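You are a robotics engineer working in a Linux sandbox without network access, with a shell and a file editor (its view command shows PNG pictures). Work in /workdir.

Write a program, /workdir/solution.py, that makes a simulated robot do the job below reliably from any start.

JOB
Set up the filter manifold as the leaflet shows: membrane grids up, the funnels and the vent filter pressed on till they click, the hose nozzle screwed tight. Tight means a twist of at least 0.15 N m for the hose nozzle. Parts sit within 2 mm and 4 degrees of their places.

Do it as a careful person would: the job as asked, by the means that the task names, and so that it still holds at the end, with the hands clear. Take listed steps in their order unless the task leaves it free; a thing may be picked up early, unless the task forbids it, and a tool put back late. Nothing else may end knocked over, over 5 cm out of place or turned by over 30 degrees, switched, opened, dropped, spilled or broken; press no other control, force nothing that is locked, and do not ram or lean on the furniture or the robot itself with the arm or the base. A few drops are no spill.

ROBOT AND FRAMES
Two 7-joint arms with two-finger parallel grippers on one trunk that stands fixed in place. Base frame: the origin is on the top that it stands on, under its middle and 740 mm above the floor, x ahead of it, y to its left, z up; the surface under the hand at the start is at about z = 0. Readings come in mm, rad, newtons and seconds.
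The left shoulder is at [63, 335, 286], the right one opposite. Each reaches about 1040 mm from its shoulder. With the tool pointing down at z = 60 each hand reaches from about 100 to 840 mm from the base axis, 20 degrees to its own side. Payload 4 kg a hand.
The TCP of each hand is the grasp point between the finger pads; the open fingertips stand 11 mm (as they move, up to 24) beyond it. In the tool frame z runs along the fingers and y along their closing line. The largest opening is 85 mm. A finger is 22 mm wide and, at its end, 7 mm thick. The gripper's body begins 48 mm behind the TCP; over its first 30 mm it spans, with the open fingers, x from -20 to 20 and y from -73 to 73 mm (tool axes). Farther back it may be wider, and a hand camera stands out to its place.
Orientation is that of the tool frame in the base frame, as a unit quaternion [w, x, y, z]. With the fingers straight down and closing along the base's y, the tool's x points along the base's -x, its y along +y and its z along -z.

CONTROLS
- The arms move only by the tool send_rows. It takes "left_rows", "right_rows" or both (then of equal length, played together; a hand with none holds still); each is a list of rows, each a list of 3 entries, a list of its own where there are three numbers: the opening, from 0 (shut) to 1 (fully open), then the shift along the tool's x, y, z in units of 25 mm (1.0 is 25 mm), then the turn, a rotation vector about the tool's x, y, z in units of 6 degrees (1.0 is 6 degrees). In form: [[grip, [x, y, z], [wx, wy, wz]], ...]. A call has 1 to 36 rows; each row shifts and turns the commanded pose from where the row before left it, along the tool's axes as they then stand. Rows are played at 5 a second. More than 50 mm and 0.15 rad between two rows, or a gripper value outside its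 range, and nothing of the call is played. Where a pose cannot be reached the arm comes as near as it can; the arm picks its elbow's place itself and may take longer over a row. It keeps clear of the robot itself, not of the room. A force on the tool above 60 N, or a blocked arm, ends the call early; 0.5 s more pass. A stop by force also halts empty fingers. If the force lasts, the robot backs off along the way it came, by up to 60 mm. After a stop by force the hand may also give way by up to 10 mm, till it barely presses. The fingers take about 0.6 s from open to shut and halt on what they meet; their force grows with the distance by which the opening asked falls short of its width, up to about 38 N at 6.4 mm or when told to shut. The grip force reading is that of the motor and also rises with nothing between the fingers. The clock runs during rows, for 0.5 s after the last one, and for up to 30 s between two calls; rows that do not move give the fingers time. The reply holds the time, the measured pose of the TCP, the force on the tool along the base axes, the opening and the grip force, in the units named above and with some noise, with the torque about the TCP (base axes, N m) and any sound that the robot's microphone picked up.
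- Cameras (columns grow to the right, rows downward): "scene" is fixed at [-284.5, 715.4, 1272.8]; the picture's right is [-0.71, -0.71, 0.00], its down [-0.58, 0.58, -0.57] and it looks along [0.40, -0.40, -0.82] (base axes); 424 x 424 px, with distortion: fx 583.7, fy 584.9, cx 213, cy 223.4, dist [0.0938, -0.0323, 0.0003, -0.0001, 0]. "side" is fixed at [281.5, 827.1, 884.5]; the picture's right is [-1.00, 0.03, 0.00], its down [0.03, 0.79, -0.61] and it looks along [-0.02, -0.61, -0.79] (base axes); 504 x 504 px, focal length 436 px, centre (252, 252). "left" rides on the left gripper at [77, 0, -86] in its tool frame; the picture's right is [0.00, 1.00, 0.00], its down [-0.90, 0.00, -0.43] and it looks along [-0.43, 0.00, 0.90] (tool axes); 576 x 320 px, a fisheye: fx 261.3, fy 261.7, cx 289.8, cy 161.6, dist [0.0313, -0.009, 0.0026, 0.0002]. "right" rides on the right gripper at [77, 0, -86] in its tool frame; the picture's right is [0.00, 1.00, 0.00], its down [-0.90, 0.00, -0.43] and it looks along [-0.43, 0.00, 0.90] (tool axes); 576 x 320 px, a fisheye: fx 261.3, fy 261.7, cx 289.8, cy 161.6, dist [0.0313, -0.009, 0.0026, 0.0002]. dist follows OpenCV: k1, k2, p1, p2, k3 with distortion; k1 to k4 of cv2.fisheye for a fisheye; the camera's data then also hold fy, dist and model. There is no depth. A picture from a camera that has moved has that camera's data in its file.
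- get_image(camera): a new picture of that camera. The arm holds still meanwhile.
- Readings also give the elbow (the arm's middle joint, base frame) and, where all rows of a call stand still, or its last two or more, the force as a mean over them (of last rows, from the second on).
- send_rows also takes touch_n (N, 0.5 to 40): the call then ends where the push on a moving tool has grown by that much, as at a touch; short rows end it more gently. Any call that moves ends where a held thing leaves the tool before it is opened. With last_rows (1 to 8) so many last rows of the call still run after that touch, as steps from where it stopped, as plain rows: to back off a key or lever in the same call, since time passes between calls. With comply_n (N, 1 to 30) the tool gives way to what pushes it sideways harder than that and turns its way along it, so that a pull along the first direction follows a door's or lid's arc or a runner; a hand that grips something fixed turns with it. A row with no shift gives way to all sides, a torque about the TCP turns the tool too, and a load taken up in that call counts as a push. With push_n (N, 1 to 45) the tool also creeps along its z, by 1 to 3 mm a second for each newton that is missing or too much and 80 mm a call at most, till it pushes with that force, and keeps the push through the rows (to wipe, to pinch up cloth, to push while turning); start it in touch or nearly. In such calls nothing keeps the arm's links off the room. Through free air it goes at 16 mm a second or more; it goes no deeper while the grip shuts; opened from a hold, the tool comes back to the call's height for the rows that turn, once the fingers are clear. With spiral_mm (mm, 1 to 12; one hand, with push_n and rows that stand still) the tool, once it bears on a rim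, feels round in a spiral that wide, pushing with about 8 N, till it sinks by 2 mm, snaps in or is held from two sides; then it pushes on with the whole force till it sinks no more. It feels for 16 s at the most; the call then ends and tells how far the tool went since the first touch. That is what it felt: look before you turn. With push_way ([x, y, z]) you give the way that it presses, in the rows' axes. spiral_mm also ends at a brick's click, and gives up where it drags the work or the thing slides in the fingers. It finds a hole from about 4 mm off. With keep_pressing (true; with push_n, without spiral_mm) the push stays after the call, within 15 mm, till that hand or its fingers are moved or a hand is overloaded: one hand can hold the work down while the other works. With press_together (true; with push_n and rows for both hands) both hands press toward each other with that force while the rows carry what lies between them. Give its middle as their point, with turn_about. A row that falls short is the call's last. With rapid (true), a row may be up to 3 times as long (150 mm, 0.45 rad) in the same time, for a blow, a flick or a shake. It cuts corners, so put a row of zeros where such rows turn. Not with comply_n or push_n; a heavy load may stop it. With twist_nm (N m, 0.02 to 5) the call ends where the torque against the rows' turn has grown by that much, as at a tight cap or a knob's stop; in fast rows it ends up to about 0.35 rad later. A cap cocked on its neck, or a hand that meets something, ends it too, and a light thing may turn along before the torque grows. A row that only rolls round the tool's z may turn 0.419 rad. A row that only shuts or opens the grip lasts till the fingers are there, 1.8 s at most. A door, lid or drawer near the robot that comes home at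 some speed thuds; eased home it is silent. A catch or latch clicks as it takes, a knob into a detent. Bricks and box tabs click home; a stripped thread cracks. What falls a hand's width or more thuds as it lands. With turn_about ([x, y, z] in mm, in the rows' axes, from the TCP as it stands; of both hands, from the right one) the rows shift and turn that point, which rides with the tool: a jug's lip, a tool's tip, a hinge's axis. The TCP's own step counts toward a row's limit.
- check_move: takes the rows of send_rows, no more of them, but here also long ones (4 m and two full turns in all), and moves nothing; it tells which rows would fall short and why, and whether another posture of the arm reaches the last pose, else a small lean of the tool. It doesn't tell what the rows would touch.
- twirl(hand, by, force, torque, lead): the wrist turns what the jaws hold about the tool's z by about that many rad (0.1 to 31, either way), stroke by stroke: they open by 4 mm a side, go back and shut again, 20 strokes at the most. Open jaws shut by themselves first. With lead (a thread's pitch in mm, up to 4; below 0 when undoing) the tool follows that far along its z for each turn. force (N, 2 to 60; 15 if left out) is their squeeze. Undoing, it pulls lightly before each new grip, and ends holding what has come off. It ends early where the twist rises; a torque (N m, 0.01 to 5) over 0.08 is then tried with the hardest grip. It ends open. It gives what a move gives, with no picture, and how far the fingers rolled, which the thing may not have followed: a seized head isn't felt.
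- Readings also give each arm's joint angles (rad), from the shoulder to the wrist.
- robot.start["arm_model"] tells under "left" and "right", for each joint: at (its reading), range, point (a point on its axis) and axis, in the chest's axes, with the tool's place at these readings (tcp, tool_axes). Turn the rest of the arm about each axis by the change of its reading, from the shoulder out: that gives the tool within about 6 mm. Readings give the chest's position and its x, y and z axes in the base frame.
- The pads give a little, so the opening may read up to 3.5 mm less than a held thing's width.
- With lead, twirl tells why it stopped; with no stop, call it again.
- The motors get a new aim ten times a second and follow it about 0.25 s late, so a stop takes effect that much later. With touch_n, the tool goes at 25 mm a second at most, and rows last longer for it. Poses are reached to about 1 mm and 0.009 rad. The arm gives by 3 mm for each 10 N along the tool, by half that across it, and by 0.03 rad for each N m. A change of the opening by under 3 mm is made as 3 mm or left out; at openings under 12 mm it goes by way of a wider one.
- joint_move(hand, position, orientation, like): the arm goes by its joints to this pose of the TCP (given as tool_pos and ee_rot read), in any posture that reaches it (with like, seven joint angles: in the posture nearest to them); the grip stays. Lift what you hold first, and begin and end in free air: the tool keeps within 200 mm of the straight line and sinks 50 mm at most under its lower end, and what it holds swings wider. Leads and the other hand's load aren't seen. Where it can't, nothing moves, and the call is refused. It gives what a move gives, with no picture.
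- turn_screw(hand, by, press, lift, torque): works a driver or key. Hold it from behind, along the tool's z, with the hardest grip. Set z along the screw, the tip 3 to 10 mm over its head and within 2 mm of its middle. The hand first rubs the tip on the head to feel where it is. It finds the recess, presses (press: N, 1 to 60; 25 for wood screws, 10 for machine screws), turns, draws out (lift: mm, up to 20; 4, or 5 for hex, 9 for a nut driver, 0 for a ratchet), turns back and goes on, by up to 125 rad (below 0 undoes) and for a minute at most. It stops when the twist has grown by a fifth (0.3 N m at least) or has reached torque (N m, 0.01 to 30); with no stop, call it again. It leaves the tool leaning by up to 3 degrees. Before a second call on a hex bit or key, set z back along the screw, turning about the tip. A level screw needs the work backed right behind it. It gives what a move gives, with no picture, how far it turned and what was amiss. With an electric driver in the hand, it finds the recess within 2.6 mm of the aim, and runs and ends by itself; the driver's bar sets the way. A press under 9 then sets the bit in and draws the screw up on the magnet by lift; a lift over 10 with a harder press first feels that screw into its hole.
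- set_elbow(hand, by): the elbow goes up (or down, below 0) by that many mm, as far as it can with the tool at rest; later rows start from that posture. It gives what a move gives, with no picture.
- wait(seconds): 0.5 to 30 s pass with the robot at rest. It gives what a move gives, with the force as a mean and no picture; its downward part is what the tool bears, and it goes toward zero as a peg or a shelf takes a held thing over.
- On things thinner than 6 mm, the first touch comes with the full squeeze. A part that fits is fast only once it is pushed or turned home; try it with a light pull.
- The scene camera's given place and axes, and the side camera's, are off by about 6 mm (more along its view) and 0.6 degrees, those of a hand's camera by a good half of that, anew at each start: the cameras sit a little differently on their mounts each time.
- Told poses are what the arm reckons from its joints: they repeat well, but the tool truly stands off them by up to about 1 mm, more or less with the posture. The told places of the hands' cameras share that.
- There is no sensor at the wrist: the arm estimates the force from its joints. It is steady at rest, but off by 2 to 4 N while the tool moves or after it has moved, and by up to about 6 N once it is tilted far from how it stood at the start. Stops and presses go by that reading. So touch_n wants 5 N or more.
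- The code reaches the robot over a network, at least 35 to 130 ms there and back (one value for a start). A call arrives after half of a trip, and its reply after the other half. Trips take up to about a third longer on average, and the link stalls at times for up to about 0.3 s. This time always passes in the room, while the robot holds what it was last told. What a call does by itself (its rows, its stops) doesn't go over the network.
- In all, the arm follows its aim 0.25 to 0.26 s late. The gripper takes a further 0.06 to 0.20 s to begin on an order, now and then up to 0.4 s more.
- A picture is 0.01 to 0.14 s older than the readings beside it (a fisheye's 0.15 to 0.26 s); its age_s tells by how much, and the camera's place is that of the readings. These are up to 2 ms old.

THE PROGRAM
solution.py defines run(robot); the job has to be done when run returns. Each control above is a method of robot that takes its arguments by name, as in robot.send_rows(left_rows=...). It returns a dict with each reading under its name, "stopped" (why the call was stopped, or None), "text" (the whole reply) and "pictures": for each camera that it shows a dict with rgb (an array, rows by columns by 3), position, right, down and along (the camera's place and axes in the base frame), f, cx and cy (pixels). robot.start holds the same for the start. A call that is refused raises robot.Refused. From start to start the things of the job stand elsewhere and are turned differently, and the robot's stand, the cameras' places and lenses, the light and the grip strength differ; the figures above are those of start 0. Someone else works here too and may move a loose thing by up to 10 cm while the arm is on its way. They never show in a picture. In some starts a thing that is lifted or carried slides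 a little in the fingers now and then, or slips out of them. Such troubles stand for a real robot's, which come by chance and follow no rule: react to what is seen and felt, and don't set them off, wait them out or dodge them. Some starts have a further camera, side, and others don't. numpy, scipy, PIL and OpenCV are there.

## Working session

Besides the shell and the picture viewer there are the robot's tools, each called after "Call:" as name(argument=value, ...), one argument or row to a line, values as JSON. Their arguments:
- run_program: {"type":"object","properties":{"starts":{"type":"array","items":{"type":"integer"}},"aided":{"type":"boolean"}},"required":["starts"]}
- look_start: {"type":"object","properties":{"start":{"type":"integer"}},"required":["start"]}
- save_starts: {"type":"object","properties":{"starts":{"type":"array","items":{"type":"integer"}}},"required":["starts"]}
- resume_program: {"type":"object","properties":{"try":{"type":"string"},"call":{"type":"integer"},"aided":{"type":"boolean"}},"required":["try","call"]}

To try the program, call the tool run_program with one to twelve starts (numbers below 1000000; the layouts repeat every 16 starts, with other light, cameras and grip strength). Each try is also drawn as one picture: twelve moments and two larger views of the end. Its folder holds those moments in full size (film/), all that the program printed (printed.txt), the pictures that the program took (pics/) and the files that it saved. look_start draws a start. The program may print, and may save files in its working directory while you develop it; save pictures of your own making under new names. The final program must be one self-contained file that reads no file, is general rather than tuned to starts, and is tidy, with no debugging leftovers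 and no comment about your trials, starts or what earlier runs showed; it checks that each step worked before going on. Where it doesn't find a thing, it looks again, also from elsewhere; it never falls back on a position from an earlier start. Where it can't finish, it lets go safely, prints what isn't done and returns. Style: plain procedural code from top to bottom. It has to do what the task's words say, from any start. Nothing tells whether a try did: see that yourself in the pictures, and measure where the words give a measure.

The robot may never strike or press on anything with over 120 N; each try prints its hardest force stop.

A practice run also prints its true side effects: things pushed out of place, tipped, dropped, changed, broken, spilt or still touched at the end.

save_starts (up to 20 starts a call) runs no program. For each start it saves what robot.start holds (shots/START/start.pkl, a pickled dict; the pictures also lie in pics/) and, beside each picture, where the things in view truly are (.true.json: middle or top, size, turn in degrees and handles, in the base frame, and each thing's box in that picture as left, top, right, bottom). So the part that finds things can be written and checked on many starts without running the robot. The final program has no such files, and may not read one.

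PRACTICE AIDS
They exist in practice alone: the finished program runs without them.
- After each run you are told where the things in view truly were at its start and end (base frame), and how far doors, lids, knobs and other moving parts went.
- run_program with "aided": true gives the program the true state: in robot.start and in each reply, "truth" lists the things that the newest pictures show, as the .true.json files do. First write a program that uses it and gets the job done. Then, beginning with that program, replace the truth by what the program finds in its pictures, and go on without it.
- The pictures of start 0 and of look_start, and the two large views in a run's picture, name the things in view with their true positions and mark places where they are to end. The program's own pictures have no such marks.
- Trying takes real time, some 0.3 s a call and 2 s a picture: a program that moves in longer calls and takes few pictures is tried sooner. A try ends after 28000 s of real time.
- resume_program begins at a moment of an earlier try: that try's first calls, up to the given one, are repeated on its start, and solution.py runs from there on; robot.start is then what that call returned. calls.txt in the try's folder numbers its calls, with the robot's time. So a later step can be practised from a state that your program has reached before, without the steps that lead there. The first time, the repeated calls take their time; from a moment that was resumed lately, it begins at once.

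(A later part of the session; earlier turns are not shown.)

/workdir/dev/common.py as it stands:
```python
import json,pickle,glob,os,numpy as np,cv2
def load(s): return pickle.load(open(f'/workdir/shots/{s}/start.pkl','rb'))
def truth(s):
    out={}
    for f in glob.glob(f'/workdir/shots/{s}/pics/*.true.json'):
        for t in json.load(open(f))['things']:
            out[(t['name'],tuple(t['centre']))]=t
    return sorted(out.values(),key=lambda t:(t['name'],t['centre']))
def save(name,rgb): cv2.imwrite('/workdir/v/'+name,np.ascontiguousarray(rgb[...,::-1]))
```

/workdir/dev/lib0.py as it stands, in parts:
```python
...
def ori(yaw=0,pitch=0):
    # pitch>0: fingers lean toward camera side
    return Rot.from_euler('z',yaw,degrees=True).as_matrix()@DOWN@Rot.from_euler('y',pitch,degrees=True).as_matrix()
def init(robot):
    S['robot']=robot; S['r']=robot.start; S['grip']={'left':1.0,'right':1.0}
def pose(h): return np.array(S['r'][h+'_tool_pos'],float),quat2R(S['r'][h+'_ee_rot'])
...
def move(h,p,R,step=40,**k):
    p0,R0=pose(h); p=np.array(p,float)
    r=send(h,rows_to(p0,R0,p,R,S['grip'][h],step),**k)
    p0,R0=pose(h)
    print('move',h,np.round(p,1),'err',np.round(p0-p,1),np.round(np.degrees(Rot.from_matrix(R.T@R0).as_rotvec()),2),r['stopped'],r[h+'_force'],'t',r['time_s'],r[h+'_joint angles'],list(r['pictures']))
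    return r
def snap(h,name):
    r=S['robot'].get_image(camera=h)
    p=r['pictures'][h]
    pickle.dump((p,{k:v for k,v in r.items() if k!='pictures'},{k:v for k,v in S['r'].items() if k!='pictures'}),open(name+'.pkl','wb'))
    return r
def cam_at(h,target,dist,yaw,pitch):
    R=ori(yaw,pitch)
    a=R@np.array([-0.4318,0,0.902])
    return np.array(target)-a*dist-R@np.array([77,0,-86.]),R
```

Call:
run_program(
  starts=[8],
  aided=true,
)

```text
start 8: the program ran to its end; ended at 20 s after 26 calls; force stops 0; side effects: none; picture: runs/002_start8/film.png
truly, at the start (base frame, mm): steel manifold middle [236.0, 109.0, 51.0], turned -87.0 degrees; rubber bung middle [296.0, 379.0, 15.0], turned -75.0 degrees; rubber bung middle [174.0, 358.0, 15.0], turned -91.0 degrees; rubber bung middle [361.0, 479.0, 15.0], turned -73.0 degrees; filter base middle [361.0, 379.0, 28.0], turned -90.0 degrees; filter base middle [361.0, 314.0, 28.0], turned -90.0 degrees; filter base middle [361.0, 249.0, 28.0], turned -90.0 degrees; membrane disc middle [423.0, -143.0, 25.0], turned -70.0 degrees; membrane disc middle [445.0, -204.0, 25.0], turned -70.0 degrees; membrane disc middle [467.0, -266.0, 25.0], turned -70.0 degrees; filter funnel middle [227.0, -154.0, 34.0], turned -84.0 degrees; filter funnel middle [275.0, -248.0, 34.0], turned -60.0 degrees; filter funnel middle [191.0, -335.0, 34.0], turned -100.0 degrees; vent filter middle [247.0, 576.0, 28.0], turned -92.0 degrees; hose nozzle middle [363.0, -69.0, 21.0], turned -64.0 degrees; leaflet middle [541.0, 182.0, 133.0], turned -95.0 degrees
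truly, at the end (base frame, mm): steel manifold middle [236.0, 109.0, 51.0], turned -87.0 degrees; rubber bung middle [296.0, 379.0, 15.0], turned -75.0 degrees; rubber bung middle [174.0, 358.0, 15.0], turned -91.0 degrees; rubber bung middle [361.0, 479.0, 15.0], turned -73.0 degrees; filter base middle [361.0, 379.0, 28.0], turned -90.0 degrees; filter base middle [361.0, 314.0, 28.0], turned -90.0 degrees; filter base middle [361.0, 249.0, 28.0], turned -90.0 degrees; membrane disc middle [423.0, -143.0, 25.0], turned -70.0 degrees; membrane disc middle [445.0, -204.0, 25.0], turned -70.0 degrees; membrane disc middle [467.0, -266.0, 25.0], turned -70.0 degrees; filter funnel middle [227.0, -154.0, 34.0], turned -84.0 degrees; filter funnel middle [275.0, -248.0, 34.0], turned -60.0 degrees; filter funnel middle [191.0, -335.0, 34.0], turned -100.0 degrees; vent filter middle [247.0, 576.0, 28.0], turned -92.0 degrees; hose nozzle middle [363.0, -69.0, 21.0], turned -64.0 degrees; leaflet middle [541.0, 182.0, 133.0], turned -95.0 degrees
14]
left_grip_width: 85.2
left_gripper_force: 0.0
left_joint angles: [-0.04, -0.005, -0.524, 2.086, 0.258, 0.677, 2.573]
left_elbow: [54.0, 336.1, 707.0]
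right_tool_pos: [449.7, -97.6, 319.9]
right_ee_rot: [0.0, 0.001, 1.0, 0.0]
right_force: [0.0, -0.2, -0.1]
right_moment: [0.03, -0.02, -0.01]
right_grip_width: 85.2
right_gripper_force: 0.0
right_joint angles: [0.269, 0.379, -0.4, 1.377, 0.147, 1.414, 2.473]
right_elbow: [208.8, -295.0, 677.9]
left joints allow a turn about the tool's z of: [0.349, -5.585]
chest position: [0.0, -0.1, 285.7]
chest axes: [[1.0, 0.0, 0.0], [0.0, 1.0, 0.0], [0.0, 0.0, 1.0]]
taken ['stopped', 'text', 'taken', 'truth', 'pictures']
move left [576.2 319.5 250.1] err [1.2 0.3 0.1] [ 0.34 -0.18  0.19] None [-1.1, 0.4, 1.5] t 3.2 [-0.401, 0.353, -0.525, 1.756, 0.246, 0.7, 3.012] []
move left [568.4 229.8 250.1] err [ 0.  -0.5 -0.8] [-0.31 -0.27 -0.15] None [-1.5, -0.3, 1.5] t 4.6 [-0.169, 0.358, -0.536, 1.754, 0.407, 0.73, 2.663] []
move left [559.7 130.2 250.1] err [-1.2 -0.7  0.2] [-0.27  0.2  -0.04] None [-1.1, -0.3, 1.0] t 5.8 [0.103, 0.412, -0.508, 1.663, 0.504, 0.824, 2.393] []
move left [551.8  40.5 250.1] err [-0.  -0.2  0.5] [0.22 0.18 0.09] None [-0.5, -0.1, -0.3] t 7.2 [0.316, 0.497, -0.489, 1.529, 0.571, 0.92, 2.217] []
move left [529.2 323.6 185.3] err [ 0.3  0.4 -0.9] [0.44 0.06 0.05] None [-1.0, 0.8, 1.0] t 9.4 [-0.497, 0.374, -0.614, 2.007, 0.422, 0.469, 2.845] []
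move left [521.3 233.9 185.3] err [ 0.8 -0.2  0.9] [-0.27 -0.38  0.08] None [-0.4, 0.8, 1.8] t 10.7 [-0.148, 0.353, -0.503, 2.005, 0.545, 0.497, 2.494] []
move left [512.6 134.3 185.3] err [-0.1 -0.6 -0.8] [-0.05  0.19 -0.09] None [-1.3, -0.2, 1.0] t 12.1 [0.162, 0.407, -0.452, 1.915, 0.632, 0.599, 2.194] []
move left [504.8  44.6 185.3] err [ 0.6 -0.   0.9] [-0.05  0.08 -0.09] None [-0.4, 0.4, 1.6] t 13.3 [0.389, 0.489, -0.431, 1.77, 0.679, 0.721, 2.005] []
move left [482.2 327.7 120.5] err [-0.9  0.8 -1.4] [0.22 0.07 0.09] None [-1.1, -0.2, 1.3] t 15.6 [-0.393, 0.41, -0.457, 2.243, 0.784, 0.197, 2.487] []
move left [474.3 238.  120.5] err [0.7 0.2 0.3] [-0.03 -0.03  0.03] None [-0.9, 0.6, 1.7] t 16.8 [0.093, 0.38, -0.216, 2.236, 0.777, 0.216, 2.213] []
move left [465.6 138.4 120.5] err [ 0.5 -0.7  0.4] [-0.03 -0.03  0.03] None [-0.6, 0.2, 0.9] t 18.1 [0.442, 0.424, -0.148, 2.138, 0.796, 0.333, 1.934] []
move left [457.8  48.7 120.5] err [ 0.1  1.  -0.2] [ 0.08 -0.04  0.  ] None [-1.3, -0.3, 1.6] t 20.1 [0.632, 0.503, -0.173, 1.988, 0.771, 0.468, 1.792] []
```

```bash
cd /workdir; ls runs/002_start8 runs/002_start8/*/; head -c 5000 runs/002_start8/printed.txt; cat runs/002_start8/calls.txt | cut -c1-200 | head; cd dev; python3 -c "
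from common import *
d='/workdir/runs/002_start8/'
def L(n): return pickle.load(open(d+n+'.pkl','rb'))[0]['rgb'][::-1,::-1]
save('leaf.png',cv2.resize(L('leaf'),None,fx=2.6,fy=2.6,interpolation=cv2.INTER_CUBIC))
"
```

```text
runs/002_start8:
calls.txt
film
film.png
leaf.pkl
leaf0.pkl
leaf1.pkl
leaf10.pkl
leaf11.pkl
leaf2.pkl
leaf3.pkl
leaf4.pkl
leaf5.pkl
leaf6.pkl
leaf7.pkl
leaf8.pkl
leaf9.pkl
pics
printed.txt
solution.py

runs/002_start8/film/:
00_0s.png
01_0s.png
02_6s.png
03_6s.png
04_6s.png
05_12s.png
06_12s.png
07_18s.png
08_18s.png
09_18s.png
10_20s.png
11_20s.png

runs/002_start8/pics/:
000_left.json
000_left.png
000_right.json
000_right.png
000_scene.json
000_scene.png
000_side.json
000_side.png
002_left.json
002_left.png
004_left.json
004_left.png
006_left.json
006_left.png
009_left.json
009_left.png
011_left.json
011_left.png
013_left.json
013_left.png
015_left.json
015_left.png
018_left.json
018_left.png
020_left.json
020_left.png
022_left.json
022_left.png
024_left.json
024_left.png
027_left.json
027_left.png
029_left.json
029_left.png
['Refused', 'start']
{'name': 'steel manifold', 'centre': [236.0, 109.0, 51.0], 'size': [416.0, 100.0, 102.0], 'yaw': -87.0, 'tilt': 0, 'foot_top_z': [0.0, 102.0]}
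{'name': 'rubber bung', 'centre': [296.0, 379.0, 15.0], 'size': [35.0, 33.0, 30.0], 'yaw': -75.0, 'tilt': 0, 'foot_top_z': [0.0, 30.0]}
{'name': 'rubber bung', 'centre': [174.0, 358.0, 15.0], 'size': [35.0, 33.0, 30.0], 'yaw': -91.0, 'tilt': 0, 'foot_top_z': [0.0, 30.0]}
{'name': 'rubber bung', 'centre': [361.0, 479.0, 15.0], 'size': [35.0, 33.0, 30.0], 'yaw': -73.0, 'tilt': 0, 'foot_top_z': [0.0, 30.0]}
{'name': 'filter base', 'centre': [361.0, 379.0, 28.0], 'size': [48.0, 48.0, 46.0], 'yaw': -90.0, 'tilt': 0, 'foot_top_z': [5.0, 51.0]}
{'name': 'filter base', 'centre': [361.0, 314.0, 28.0], 'size': [48.0, 48.0, 46.0], 'yaw': -90.0, 'tilt': 0, 'foot_top_z': [5.0, 51.0]}
{'name': 'filter base', 'centre': [361.0, 249.0, 28.0], 'size': [48.0, 48.0, 46.0], 'yaw': -90.0, 'tilt': 0, 'foot_top_z': [5.0, 51.0]}
{'name': 'membrane disc', 'centre': [423.0, -143.0, 25.0], 'size': [40.0, 40.0, 6.0], 'yaw': -70.0, 'tilt': 0, 'foot_top_z': [22.0, 28.0]}
{'name': 'membrane disc', 'centre': [445.0, -204.0, 25.0], 'size': [40.0, 40.0, 6.0], 'yaw': -70.0, 'tilt': 0, 'foot_top_z': [22.0, 28.0]}
{'name': 'membrane disc', 'centre': [467.0, -266.0, 25.0], 'size': [40.0, 40.0, 6.0], 'yaw': -70.0, 'tilt': 0, 'foot_top_z': [22.0, 28.0]}
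{'name': 'filter funnel', 'centre': [227.0, -154.0, 34.0], 'size': [57.0, 57.0, 68.0], 'yaw': -84.0, 'tilt': 0, 'foot_top_z': [0.0, 68.0]}
{'name': 'filter funnel', 'centre': [275.0, -248.0, 34.0], 'size': [57.0, 57.0, 68.0], 'yaw': -60.0, 'tilt': 0, 'foot_top_z': [0.0, 68.0]}
{'name': 'filter funnel', 'centre': [191.0, -335.0, 34.0], 'size': [57.0, 57.0, 68.0], 'yaw': -100.0, 'tilt': 0, 'foot_top_z': [0.0, 68.0]}
{'name': 'vent filter', 'centre': [247.0, 576.0, 28.0], 'size': [38.0, 38.0, 45.0], 'yaw': -92.0, 'tilt': 0, 'foot_top_z': [5.0, 50.0]}
{'name': 'hose nozzle', 'centre': [363.0, -69.0, 21.0], 'size': [28.0, 28.0, 42.0], 'yaw': -64.0, 'tilt': 0, 'foot_top_z': [0.0, 42.0]}
{'name': 'leaflet', 'centre': [541.0, 182.0, 133.0], 'size': [420.0, 193.0, 265.0], 'yaw': -95.0, 'tilt': 0, 'foot_top_z': [0.0, 265.0]}
move left [423.5 192.3 271.8] err [-0.4 -0.1 -0.2] [-0.17  0.27 -0.04] None [-2.2, 0.7, 2.4] t 1.4 [-0.04, -0.005, -0.524, 2.086, 0.258, 0.677, 2.573] []
time_s: 1.4
left_tool_pos: [423.1, 192.2, 271.6]
left_ee_rot: [0.214, 0.042, 0.976, -0.008]
left_force: [-2.2, 0.7, 2.4]
left_moment: [-0.21, -0.14, -0.14]
left_grip_width: 85.2
left_gripper_force: 0.0
left_joint angles: [-0.04, -0.005, -0.524, 2.086, 0.258, 0.677, 2.573]
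left_elbow: [54.0, 336.1, 707.0]
right_tool_pos: [449.7, -97.6, 319.9]
right_ee_rot: [0.0, 0.001, 1.0, 0.0]
right_force: [0.0, -0.2, -0.1]
right_moment: [0.03, -0.02, -0.01]
right_grip_width: 85.2
right_gripper_force: 0.0
right_joint angles: [0.269, 0.379, -0.4, 1.377, 0.147, 1.414, 2.473]
right_elbow: [208.8, -295.0, 677.9]
left joints allow a turn about the tool's z of: [0.349, -5.585]
chest position: [0.0, -0.1, 285.7]
chest axes: [[1.0, 0.0, 0.0], [0.0, 1.0, 0.0], [0.0, 0.0, 1.0]]
taken ['stopped', 'text', 'taken', 'truth', 'pictures']
move left [576.2 319.5 250.1] err [1.2 0.3 0.1] [ 0.34 -0.18  0.19] None [-1.1, 0.4, 1.5] t 3.2 [-0.401, 0.353, -0.525, 1.756, 0.246, 0.7, 3.012] []
move left [568.4 229.8 250.1] err [ 0.  -0.5 -0.8] [-0.31 -0.27 -0.15] None [-1.5, -0.3, 1.5] t 4.6 [-0.169, 0.358, -0.536, 1.754, 0.407, 0.73, 2.663] []
move left [559.7 130.2 250.1] err [-1.2 -0.7  0.2] [-0.27  0.2  -0.04] None [-1.1, -0.3, 1.0] t 5.8 [0.103, 0.412, -0.508, 1.663, 0.504, 0.824, 2.393] []
move left [551.8  40.5 250.1] err [-0.  -0.2  0.5] [0.22 0.18 0.09] None [-0.5, -0.1, -0.3] t 7.2 [0.316, 0.497, -0.489, 1.529, 0.571, 0.92, 2.217] []
move left [529.2 323.6 185.3] err [ 0.3  0.4 -0.9] [0.44 0.06 0.05] None [-1.0, 0.8, 1.0] t 9.4 [-0.497, 0.374, -0.614, 2.007, 0.422, 0.469, 2.845] []
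move left [521.3 233.9 185.3] err [ 0.8 -0.2  0.9] [-0.27 -0.38  0.08] None [-0.4, 0.8, 1.8] t 10.7 [-0.148, 0.353, -0.503, 2.005, 0.545, 0.497, 2.494] []
move left [512.6 134.3 185.3] err [-0.1 -0.6 -0.8] [-0.05  0.19 -0.09] None [-1.3, -0.2, 1.0] t 12.1 [0.162, 0.407, -0.452, 1.915, 0.632, 0.599, 2.194] []
move left [504.8  44.6 185.3] err [ 0.6 -0.   0.9] [-0.05  0.08 -0.09] None [-0.4, 0.4, 1.6] t 13.3 [0.389, 0.489, -0.431, 1.77, 0.679, 0.721, 2.005] []
move left [482.2 327.7 120.5] err [-0.9  0.8 -1.4] [0.22 0.07 0.09] None [-1.1, -0.2, 1.3] t 15.6 [-0.393, 0.41, -0.457, 2.243, 0.784, 0.197, 2.487] []
move left [474.3 238.  120.5] err [0.7 0.2 0.3] [-0.03 -0.03  0.03] None [-0.9, 0.6, 1.7] t 16.8 [0.093, 0.38, -0.216, 2.236, 0.777, 0.216, 2.213] []
move left [465.6 138.4 120.5] err [ 0.5 -0.7  0.4] [-0.03 -0.03  0.03] None [-0.6, 0.2, 0.9] t 18.1 [0.442, 0.424, -0.148, 2.138, 0.796, 0.333, 1.934] []
move left [457.8  48.7 120.5] err [ 0.1  1.  -0.2] [ 0.08 -0.04  0.  ] None [-1.3, -0.3, 1.6] t 20.1 [0.632, 0.503, -0.173, 11 1.4 s send_rows
2 1.4 s get_image
3 3.2 s send_rows
4 3.4 s get_image
5 4.6 s send_rows
6 4.7 s get_image
7 5.8 s send_rows
8 5.9 s get_image
9 7.2 s send_rows
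10 7.2 s get_image
```

View /workdir/v/leaf.png

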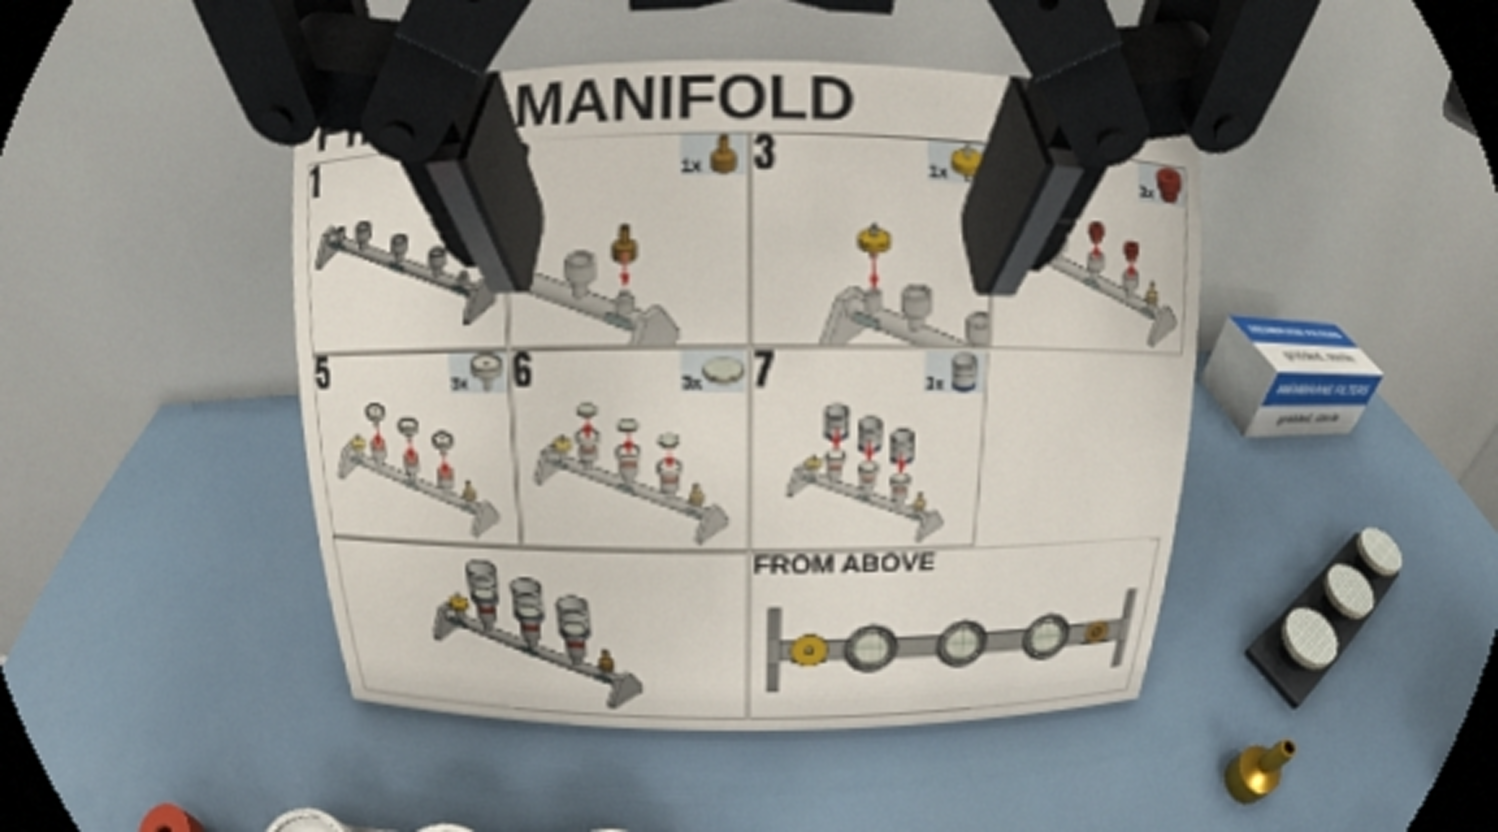

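```bash
cd /workdir/dev; python3 -c "
from common import *
d='/workdir/runs/002_start8/'
def L(n): return pickle.load(open(d+n+'.pkl','rb'))[0]['rgb'][::-1,::-1]
ims=[cv2.resize(L(f'leaf{i}')[90:300,170:410],None,fx=2,fy=2,interpolation=cv2.INTER_CUBIC) for i in range(12)]
save('leaf.png',np.vstack([np.hstack(ims[i:i+4]) for i in (0,4,8)]))
"
```

```text
(no output)
```

View /workdir/v/leaf.png

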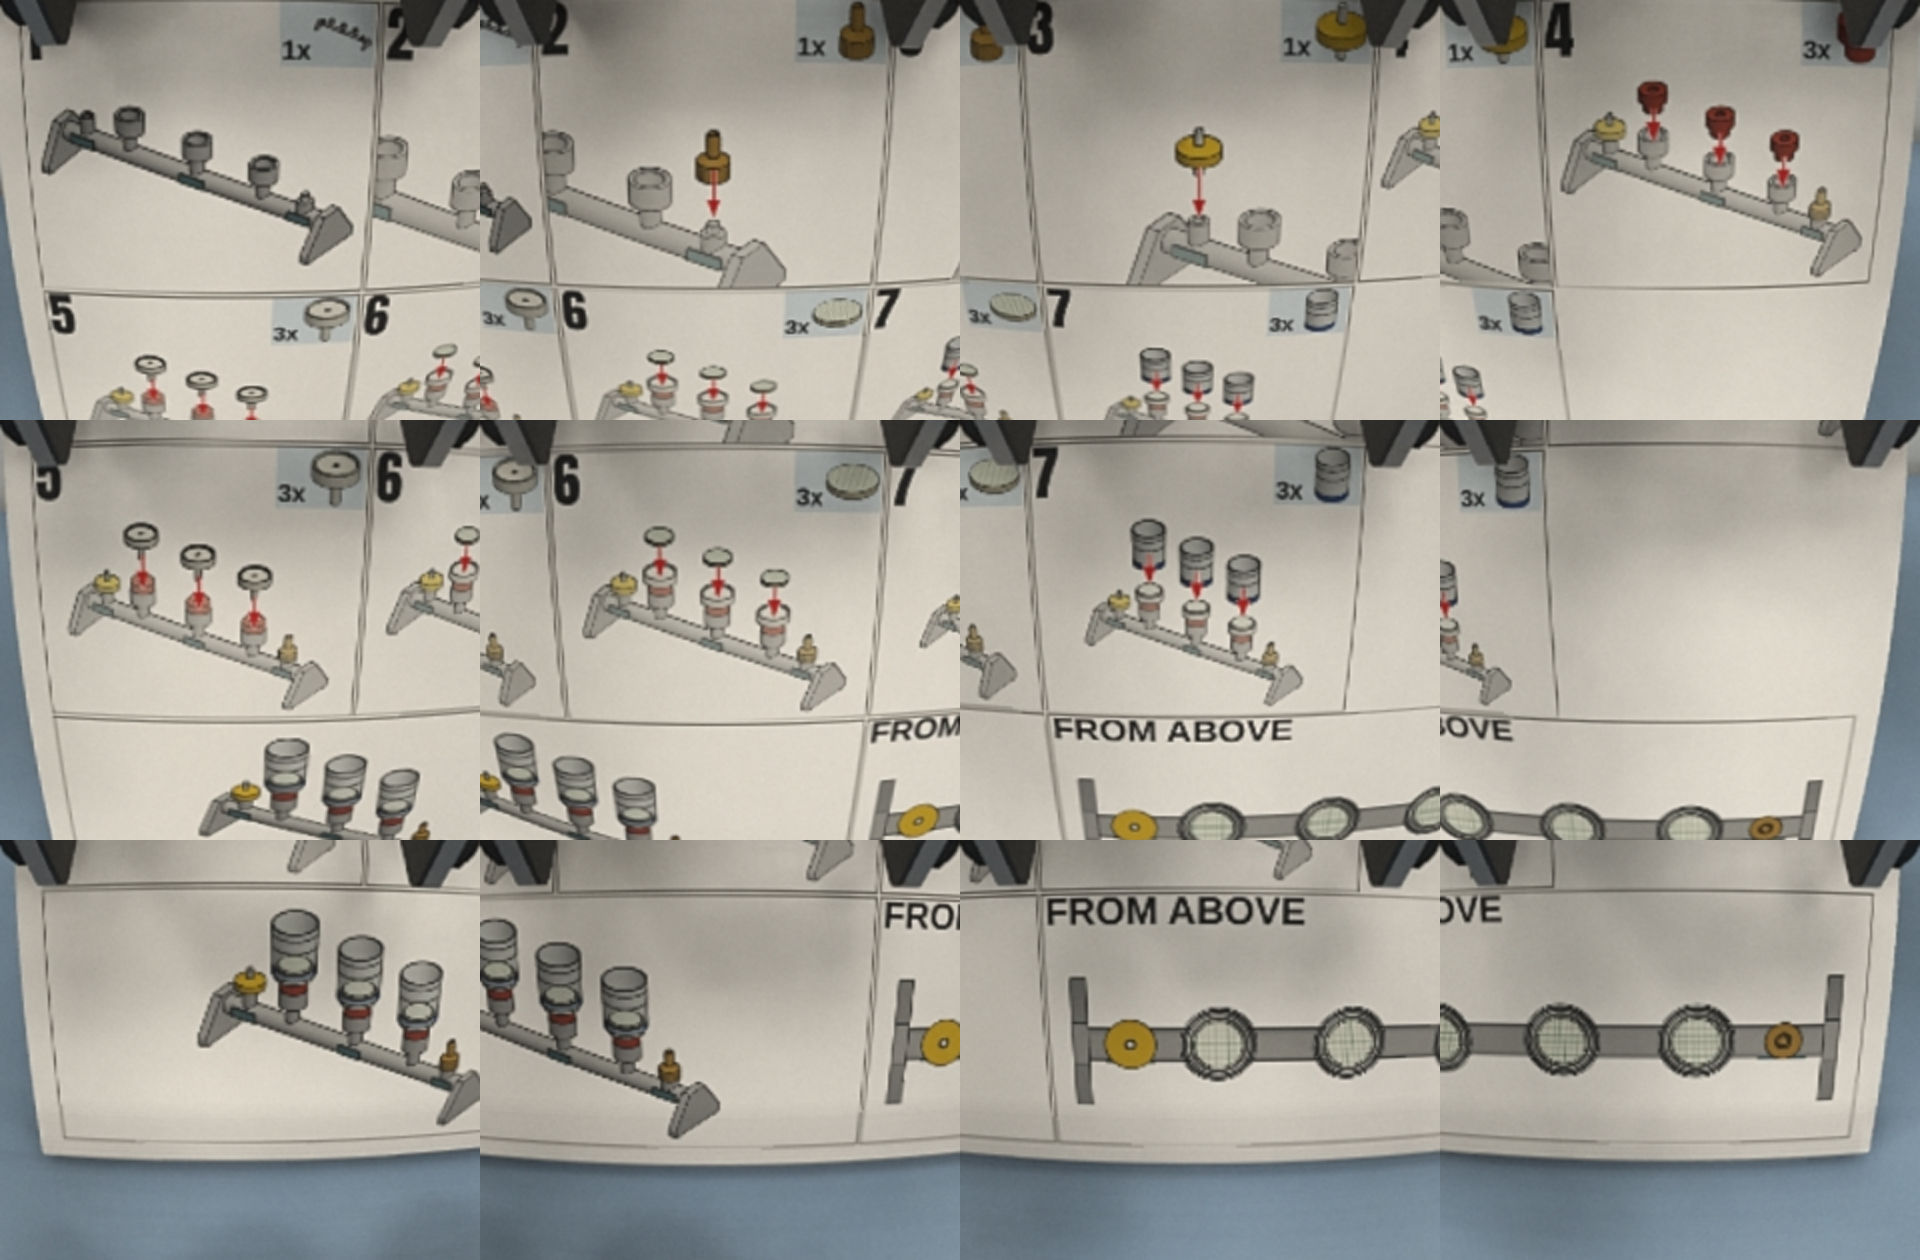

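View /workdir/runs/002_start8/film.png

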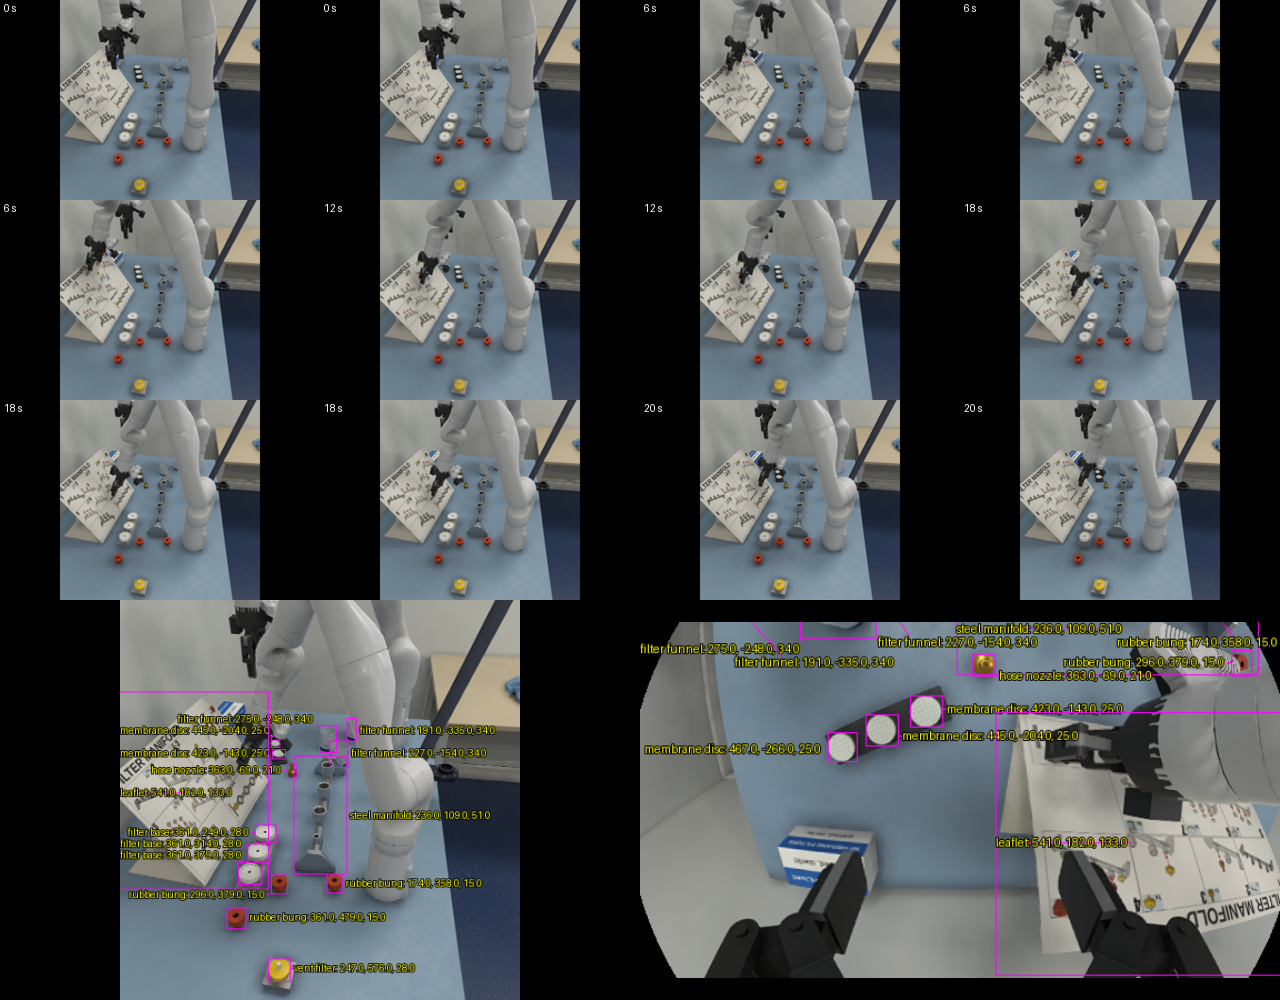

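```bash
cd /workdir; cat dev/lib0.py > solution.py; cat >> solution.py <<'E'
def run(robot):
    init(robot)
    h='left'
    M=np.array([236,109,100.]); yaw=3
    u=np.array([np.cos(np.radians(yaw+90)),np.sin(np.radians(yaw+90)),0])
    i=0
    for a in (165,100,0):
        for pitch,d in ((25,150),(0,150),(-25,150)):
            move(h,*cam_at(h,M+u*a,d+(20 if pitch==25 else 0),yaw,pitch)); snap(h,f'L{i}'); i+=1
    for P in ([361,314,51],[361,479,30],[247,576,40]):
        p,R=pose(h); move(h,[p[0],p[1],220],R)
        move(h,[P[0],P[1],220],ori(0))
        for pitch,d in ((25,170),(0,150),(-25,150)):
            move(h,*cam_at(h,P,d,yaw,pitch)); snap(h,f'L{i}'); i+=1
    move(h,[300,500,300],ori(0))
    h='right'; i=0
    move(h,[300,-100,280],ori(0))
    for a in (-100,-165):
        for pitch,d in ((25,170),(0,150),(-25,150)):
            move(h,*cam_at(h,M+u*a,d,yaw,pitch)); snap(h,f'R{i}'); i+=1
    for P in ([363,-69,30],[445,-204,28],[275,-248,50]):
        p,R=pose(h); move(h,[p[0],p[1],220],R)
        move(h,[P[0],P[1],220],ori(0))
        for pitch,d in ((25,170),(0,160),(-25,170)):
            move(h,*cam_at(h,P,d,yaw,pitch)); snap(h,f'R{i}'); i+=1
    move(h,[300,-300,300],ori(0))
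E
```

```text
(no output)
```

Call:
run_program(
  starts=[8],
  aided=true,
)

```text
start 8: the program ran to its end; ended at 81 s after 81 calls; force stops 0; side effects: none; picture: runs/003_start8/film.png
truly, at the start (base frame, mm): steel manifold middle [236.0, 109.0, 51.0], turned -87.0 degrees; rubber bung middle [296.0, 379.0, 15.0], turned -75.0 degrees; rubber bung middle [174.0, 358.0, 15.0], turned -91.0 degrees; rubber bung middle [361.0, 479.0, 15.0], turned -73.0 degrees; filter base middle [361.0, 379.0, 28.0], turned -90.0 degrees; filter base middle [361.0, 314.0, 28.0], turned -90.0 degrees; filter base middle [361.0, 249.0, 28.0], turned -90.0 degrees; membrane disc middle [423.0, -143.0, 25.0], turned -70.0 degrees; membrane disc middle [445.0, -204.0, 25.0], turned -70.0 degrees; membrane disc middle [467.0, -266.0, 25.0], turned -70.0 degrees; filter funnel middle [227.0, -154.0, 34.0], turned -84.0 degrees; filter funnel middle [275.0, -248.0, 34.0], turned -60.0 degrees; filter funnel middle [191.0, -335.0, 34.0], turned -100.0 degrees; vent filter middle [247.0, 576.0, 28.0], turned -92.0 degrees; hose nozzle middle [363.0, -69.0, 21.0], turned -64.0 degrees; leaflet middle [541.0, 182.0, 133.0], turned -95.0 degrees
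truly, at the end (base frame, mm): steel manifold middle [236.0, 109.0, 51.0], turned -87.0 degrees; rubber bung middle [296.0, 379.0, 15.0], turned -75.0 degrees; rubber bung middle [174.0, 358.0, 15.0], turned -91.0 degrees; rubber bung middle [361.0, 479.0, 15.0], turned -73.0 degrees; filter base middle [361.0, 379.0, 28.0], turned -90.0 degrees; filter base middle [361.0, 314.0, 28.0], turned -90.0 degrees; filter base middle [361.0, 249.0, 28.0], turned -90.0 degrees; membrane disc middle [423.0, -143.0, 25.0], turned -70.0 degrees; membrane disc middle [445.0, -204.0, 25.0], turned -70.0 degrees; membrane disc middle [467.0, -266.0, 25.0], turned -70.0 degrees; filter funnel middle [227.0, -154.0, 34.0], turned -84.0 degrees; filter funnel middle [275.0, -248.0, 34.0], turned -60.0 degrees; filter funnel middle [191.0, -335.0, 34.0], turned -100.0 degrees; vent filter middle [247.0, 576.0, 28.0], turned -92.0 degrees; hose nozzle middle [363.0, -69.0, 21.0], turned -64.0 degrees; vent block middle [247.0, 576.0, 9.0], turned -92.0 degrees
35, 1.108] []
move right [234.7 -56.2 220. ] err [-0.5 -0.1  0.6] [-0.14  0.13 -0.08] None [-1.0, -0.6, -0.2] t 57.8 [1.318, 0.079, -0.096, 2.203, 0.593, 0.857, 1.384] []
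move right [363. -69. 220.] err [ 0.4 -0.2 -0.2] [-0.34  0.   -0.11] None [0.2, -0.4, -2.4] t 59.4 [0.522, 0.319, -0.239, 1.782, 0.082, 1.045, 2.354] []
move right [394.7 -67.3  89.5] err [ 1.  -1.  -0.1] [ 0.22 -0.03  0.23] None [1.9, 1.2, -3.1] t 60.8 [0.363, 0.829, -0.279, 1.482, -0.01, 1.234, 2.602] []
move right [370.9 -68.6  88.3] err [-0.1 -0.6  0.1] [-0.01  0.23  0.25] None [-0.5, 0.9, -1.0] t 62.2 [0.574, 0.546, -0.166, 1.946, 0.138, 0.661, 2.365] []
move right [337.8 -70.3  92.5] err [-0.4  0.2  0.2] [-0.09 -0.18 -0.27] None [0.0, -1.1, 1.7] t 64.0 [1.497, 0.485, 0.6, 2.353, 0.651, 0.136, 1.574] []
move right [337.4 -70.1 220. ] err [-0.8  0.2  0.1] [-0.25 -0.14 -0.07] None [0.1, -1.2, -0.3] t 65.4 [1.4, 0.117, 0.394, 2.164, 0.513, 0.667, 1.812] []
move right [ 445. -204.  220.] err [-0.2 -0.5 -0.3] [0.   0.11 0.  ] None [0.0, 0.6, -0.1] t 67.4 [0.461, 0.319, 0.195, 1.775, -0.07, 1.056, 2.902] []
move right [ 476.7 -202.3   87.5] err [ 0.4 -0.2  0.1] [0.22 0.19 0.23] None [1.7, 0.4, 0.1] t 68.7 [0.159, 0.866, -0.148, 1.375, 0.021, 1.337, 2.899] []
move right [ 452.9 -203.6   86.3] err [ 0.1 -0.3 -0.4] [ 0.01 -0.34  0.25] None [-0.7, 1.1, -0.1] t 70.2 [0.173, 0.56, -0.19, 1.934, 0.168, 0.656, 2.721] []
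move right [ 419.8 -205.3   90.5] err [-0.3  0.8  1.3] [-0.44  0.15 -0.19] None [-1.1, -0.5, 1.5] t 71.8 [0.838, 0.424, 0.483, 2.452, 0.415, -0.11, 2.346] []
move right [ 419.5 -204.5  220. ] err [-0.2 -0.6  0.1] [ 0.11  0.   -0.02] None [-0.5, -2.2, 0.7] t 73.2 [0.721, 0.04, 0.269, 2.243, 0.332, 0.478, 2.48] []
move right [ 275. -248.  220.] err [-0.2  1.2 -0.9] [-0.23 -0.34  0.23] None [0.8, 1.8, -0.4] t 74.6 [0.67, -0.087, 0.284, 2.251, 0.03, 0.967, 2.733] []
move right [ 306.7 -246.3  109.5] err [ 0.3 -1.1 -0.4] [ 0.15  0.43 -0.02] None [2.5, 1.9, -1.0] t 76.0 [0.281, 0.531, 0.07, 2.014, -0.117, 1.04, 3.063] []
move right [ 282.9 -247.6  108.3] err [-0.6 -0.  -0.1] [ 0.12 -0.23  0.14] None [-0.2, -0.2, -1.8] t 77.5 [0.307, 0.22, -0.054, 2.442, 0.033, 0.476, 2.805] []
move right [ 249.8 -249.3  112.5] err [25.6  1.5 -2.4] [ 0.18 19.04  0.09] None [-0.3, 0.4, -0.2] t 78.8 [0.059, 0.178, -0.396, 2.529, 0.307, 0.368, 2.464] []
move right [ 300. -300.  300.] err [ 0.  -0.3  0.1] [-0.11 -0.23  0.  ] None [0.5, 1.9, -1.6] t 80.6 [-0.042, -0.14, -0.134, 2.009, -0.021, 1.269, 3.058] []
```

```bash
cd /workdir/dev; cut -c1-220 ../runs/003_start8/printed.txt; python3 -c "
from common import *
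d='/workdir/runs/003_start8/'
def L(n): return pickle.load(open(d+n+'.pkl','rb'))[0]['rgb'][::-1,::-1]
def sheet(ns,name):
    ims=[cv2.resize(L(n)[80:260,186:386],None,fx=3,fy=3,interpolation=cv2.INTER_CUBIC) for n in ns]
    save(name,np.vstack([np.hstack(ims[i:i+3]) for i in range(0,len(ims),3)]))
sheet(['L0','L1','L2','L3','L4','L5','R3','R4','R5'],'a.png')
sheet([f'L{i}' for i in range(9,18)],'b.png')
sheet([f'R{i}' for i in range(6,15)],'c.png')
"
```

```text
move left [259.  275.4 159.5] err [-0.5  0.4  0.3] [ 0.15  0.32 -0.02] None [0.9, -0.1, 2.2] t 1.8 [-0.195, 0.367, -0.422, 2.121, 0.028, 1.11, 2.838] []
move left [239.6 274.4 149.3] err [ 0.1  0.1 -0.5] [-0.22 -0.24  0.25] None [-0.4, 0.6, 1.4] t 3.2 [-0.188, 0.0, -0.48, 2.48, 0.007, 0.66, 2.796] []
move left [217.6 273.3 149.8] err [19.2  1.  -0.2] [-0.31 20.63  0.21] None [0.3, -0.9, 1.4] t 4.5 [-0.405, -0.07, -0.696, 2.529, -0.026, 0.599, 2.82] []
move left [262.4 210.5 159.5] err [-0.2  1.2 -0.5] [-0.   -0.04  0.18] None [0.2, -0.2, 1.1] t 5.9 [-0.216, 0.464, -0.719, 2.063, 0.084, 1.1, 2.536] []
move left [243.  209.5 149.3] err [ 0.  -1.   0.5] [ 0.01 -0.23 -0.21] None [-0.6, 0.4, 1.2] t 7.3 [-0.152, 0.108, -0.784, 2.395, 0.126, 0.672, 2.358] []
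move left [221.  208.4 149.8] err [11.6 -0.4  0.7] [-2.000e-02  1.283e+01  1.000e-02] None [-0.5, 0.5, 2.0] t 9.3 [-0.602, -0.147, -1.267, 2.532, 0.002, 0.494, 2.416] []
move left [267.7 110.7 159.5] err [-0.2 -0.5 -0.4] [ 0.11 -0.04  0.21] None [0.0, -0.2, 1.1] t 11.6 [-2.124, -0.536, -2.412, 1.911, -0.51, 1.302, 3.065] []
move left [248.2 109.6 149.3] err [ 1.1  0.5 -0.1] [-0.23  0.22 -0.44] None [0.3, 0.4, 0.6] t 13.0 [-1.63, -0.304, -2.25, 2.204, -0.339, 0.777, 2.688] []
move left [226.3 108.5 149.8] err [-0.8 -0.3 -0.1] [-0.13 -0.43  0.09] None [-1.2, 0.3, 1.6] t 14.6 [-0.801, -0.386, -1.885, 2.414, 0.105, 0.435, 1.859] []
move left [225.5 108.2 220. ] err [ 0.   0.1 -0.3] [ 0.22  0.25 -0.05] None [-0.5, -0.2, 1.3] t 15.7 [-0.304, -0.215, -1.473, 2.276, 0.291, 0.756, 1.709] []
move left [361. 314. 220.] err [ 0.2 -0.4  1. ] [-0.46 -0.23 -0.11] None [-0.7, -0.2, 0.4] t 18.8 [-0.197, 0.105, -0.279, 2.058, 0.044, 0.981, 3.037] []
move left [392.7 315.7 110.5] err [-0.1 -0.7 -0.1] [ 0.15  0.43 -0.02] None [0.7, 0.4, 1.2] t 20.1 [-0.234, 0.686, -0.377, 1.744, 0.171, 1.197, 2.873] []
move left [373.2 314.6 100.3] err [0.6 0.6 0.4] [ 0.01 -0.34  0.25] None [-0.5, 0.5, 1.6] t 22.3 [-0.3, 0.407, -0.44, 2.222, 0.321, 0.567, 2.714] []
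move left [351.3 313.5 100.8] err [7.4 0.2 0.2] [0.23 9.25 0.18] None [-0.7, 1.0, 0.8] t 23.9 [0.009, 0.257, -0.093, 2.527, 0.625, 0.105, 2.384] []
move left [358.7 313.7 220. ] err [ 0.4  0.8 -0.5] [-0.11 -0.23  0.02] None [-0.8, 1.0, 1.6] t 26.1 [-0.396, -0.086, -0.438, 2.288, -0.019, 0.654, 3.061] []
move left [361. 479. 220.] err [-1.  -1.5  0.3] [ 0.34  0.11 -0.11] None [-0.4, 0.3, 0.5] t 30.1 [1.593, -0.518, 1.669, 2.002, 0.564, 1.152, 2.978] []
move left [392.7 480.7  89.5] err [ 0.   1.2 -0.5] [-0.16  0.31 -0.21] None [0.2, -0.1, 1.7] t 31.4 [2.189, -0.998, 2.1, 1.702, 0.785, 1.457, 2.717] []
move left [373.2 479.6  79.3] err [ 0.3  0.9 -0.8] [ 0.12 -0.34  0.02] None [-0.3, 0.0, 1.9] t 33.6 [1.868, -0.806, 1.974, 2.18, 1.025, 0.887, 2.545] []
move left [351.3 478.5  79.8] err [3.6 0.1 1.2] [0.03 4.6  0.32] None [-1.3, 0.4, 2.4] t 35.5 [1.7, -0.586, 2.169, 2.532, 1.815, 0.291, 1.948] []
move left [354.9 478.6 220. ] err [-0.2  0.8  0. ] [ 0.   -0.11 -0.  ] None [-0.4, 0.5, 0.3] t 37.6 [1.112, -0.586, 1.253, 2.295, 0.747, 0.792, 2.812] []
move left [247. 576. 220.] err [ 0.5 -1.  -0.5] [ 0.46 -0.34 -0.23] None [-0.1, 0.3, 0.8] t 39.0 [1.157, -0.909, 1.253, 2.072, 0.843, 1.485, 2.971] []
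move left [278.7 577.7  99.5] err [-1.2  1.3 -0.3] [-0.53  0.78 -0.18] None [0.1, 0.9, 1.7] t 40.5 [1.735, -1.147, 1.759, 1.902, 1.028, 1.682, 2.705] []
move left [259.2 576.6  89.3] err [0.6 0.6 0.5] [-0.11 -0.35  0.02] None [0.5, 1.1, 0.7] t 41.9 [1.323, -1.168, 1.503, 2.264, 1.218, 1.361, 2.667] []
move left [237.3 575.5  89.8] err [ 0.1 -0.7 -0.1] [-0.01  0.05 -0.4 ] None [-1.0, 0.5, 1.4] t 43.4 [0.883, -1.395, 1.33, 2.513, 1.421, 1.157, 2.777] []
move left [300. 500. 300.] err [-0.9 -0.2  0.9] [ 0.11 -0.11  0.23] None [0.3, -0.4, 0.5] t 45.2 [1.339, -0.754, 1.117, 1.922, 0.661, 1.6, 2.812] []
move right [ 300. -100.  280.] err [-0.4 -0.4 -0.6] [ 0.   -0.23  0.  ] None [1.4, -0.1, -0.7] t 46.7 [0.321, 0.119, -0.489, 1.841, 0.061, 1.194, 2.311] []
move right [272.9  10.8 159.5] err [-0.   0.3 -0.2] [-0.18  0.18 -0.09] None [2.6, 1.8, -1.5] t 48.4 [0.473, 0.672, -0.506, 1.606, -0.03, 1.218, 2.281] []
move right [253.4   9.8 149.3] err [0.4 0.5 0.6] [ 0.   -0.11  0.14] None [0.6, 0.8, -0.4] t 49.9 [0.75, 0.431, -0.405, 1.918, 0.227, 0.836, 1.916] []
move right [231.5   8.6 149.8] err [-0.4 -0.8  0.4] [ 0.39  0.3  -0.14] None [-1.1, -1.8, 1.5] t 51.4 [1.454, 0.351, 0.016, 2.138, 0.686, 0.698, 1.21] []
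move right [276.3 -54.1 159.5] err [0.1 0.3 0.5] [-0.21 -0.28 -0.45] None [0.9, 2.5, -3.1] t 53.5 [0.332, 0.592, -0.524, 1.758, -0.017, 1.171, 2.386] []
move right [256.8 -55.1 149.3] err [ 0.4 -0.2 -1.1] [ 0.22  0.35 -0.09] None [1.1, -0.2, -0.2] t 55.1 [0.581, 0.344, -0.457, 2.075, 0.211, 0.773, 2.026] []
move right [234.9 -56.3 149.8] err [-0.2  0.1 -0. ] [ 0.14 -0.32  0.26] None [-0.1, -2.4, 1.6] t 56.8 [1.379, 0.244, -0.035, 2.327, 0.799, 0.635, 1.108] []
move right [234.7 -56.2 220. ] err [-0.5 -0.1  0.6] [-0.14  0.13 -0.08] None [-1.0, -0.6, -0.2] t 57.8 [1.318, 0.079, -0.096, 2.203, 0.593, 0.857, 1.384] []
move right [363. -69. 220.] err [ 0.4 -0.2 -0.2] [-0.34  0.   -0.11] None [0.2, -0.4, -2.4] t 59.4 [0.522, 0.319, -0.239, 1.782, 0.082, 1.045, 2.354] []
move right [394.7 -67.3  89.5] err [ 1.  -1.  -0.1] [ 0.22 -0.03  0.23] None [1.9, 1.2, -3.1] t 60.8 [0.363, 0.829, -0.279, 1.482, -0.01, 1.234, 2.602] []
move right [370.9 -68.6  88.3] err [-0.1 -0.6  0.1] [-0.01  0.23  0.25] None [-0.5, 0.9, -1.0] t 62.2 [0.574, 0.546, -0.166, 1.946, 0.138, 0.661, 2.365] []
move right [337.8 -70.3  92.5] err [-0.4  0.2  0.2] [-0.09 -0.18 -0.27] None [0.0, -1.1, 1.7] t 64.0 [1.497, 0.485, 0.6, 2.353, 0.651, 0.136, 1.574] []
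move right [337.4 -70.1 220. ] err [-0.8  0.2  0.1] [-0.25 -0.14 -0.07] None [0.1, -1.2, -0.3] t 65.4 [1.4, 0.117, 0.394, 2.164, 0.513, 0.667, 1.812] []
move right [ 445. -204.  220.] err [-0.2 -0.5 -0.3] [0.   0.11 0.  ] None [0.0, 0.6, -0.1] t 67.4 [0.461, 0.319, 0.195, 1.775, -0.07, 1.056, 2.902] []
move right [ 476.7 -202.3   87.5] err [ 0.4 -0.2  0.1] [0.22 0.19 0.23] None [1.7, 0.4, 0.1] t 68.7 [0.159, 0.866, -0.148, 1.375, 0.021, 1.337, 2.899] []
move right [ 452.9 -203.6   86.3] err [ 0.1 -0.3 -0.4] [ 0.01 -0.34  0.25] None [-0.7, 1.1, -0.1] t 70.2 [0.173, 0.56, -0.19, 1.934, 0.168, 0.656, 2.721] []
move right [ 419.8 -205.3   90.5] err [-0.3  0.8  1.3] [-0.44  0.15 -0.19] None [-1.1, -0.5, 1.5] t 71.8 [0.838, 0.424, 0.483, 2.452, 0.415, -0.11, 2.346] []
move right [ 419.5 -204.5  220. ] err [-0.2 -0.6  0.1] [ 0.11  0.   -0.02] None [-0.5, -2.2, 0.7] t 73.2 [0.721, 0.04, 0.269, 2.243, 0.332, 0.478, 2.48] []
move right [ 275. -248.  220.] err [-0.2  1.2 -0.9] [-0.23 -0.34  0.23] None [0.8, 1.8, -0.4] t 74.6 [0.67, -0.087, 0.284, 2.251, 0.03, 0.967, 2.733] []
move right [ 306.7 -246.3  109.5] err [ 0.3 -1.1 -0.4] [ 0.15  0.43 -0.02] None [2.5, 1.9, -1.0] t 76.0 [0.281, 0.531, 0.07, 2.014, -0.117, 1.04, 3.063] []
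move right [ 282.9 -247.6  108.3] err [-0.6 -0.  -0.1] [ 0.12 -0.23  0.14] None [-0.2, -0.2, -1.8] t 77.5 [0.307, 0.22, -0.054, 2.442, 0.033, 0.476, 2.805] []
move right [ 249.8 -249.3  112.5] err [25.6  1.5 -2.4] [ 0.18 19.04  0.09] None [-0.3, 0.4, -0.2] t 78.8 [0.059, 0.178, -0.396, 2.529, 0.307, 0.368, 2.464] []
move right [ 300. -300.  300.] err [ 0.  -0.3  0.1] [-0.11 -0.23  0.  ] None [0.5, 1.9, -1.6] t 80.6 [-0.042, -0.14, -0.134, 2.009, -0.021, 1.269, 3.058] []
```

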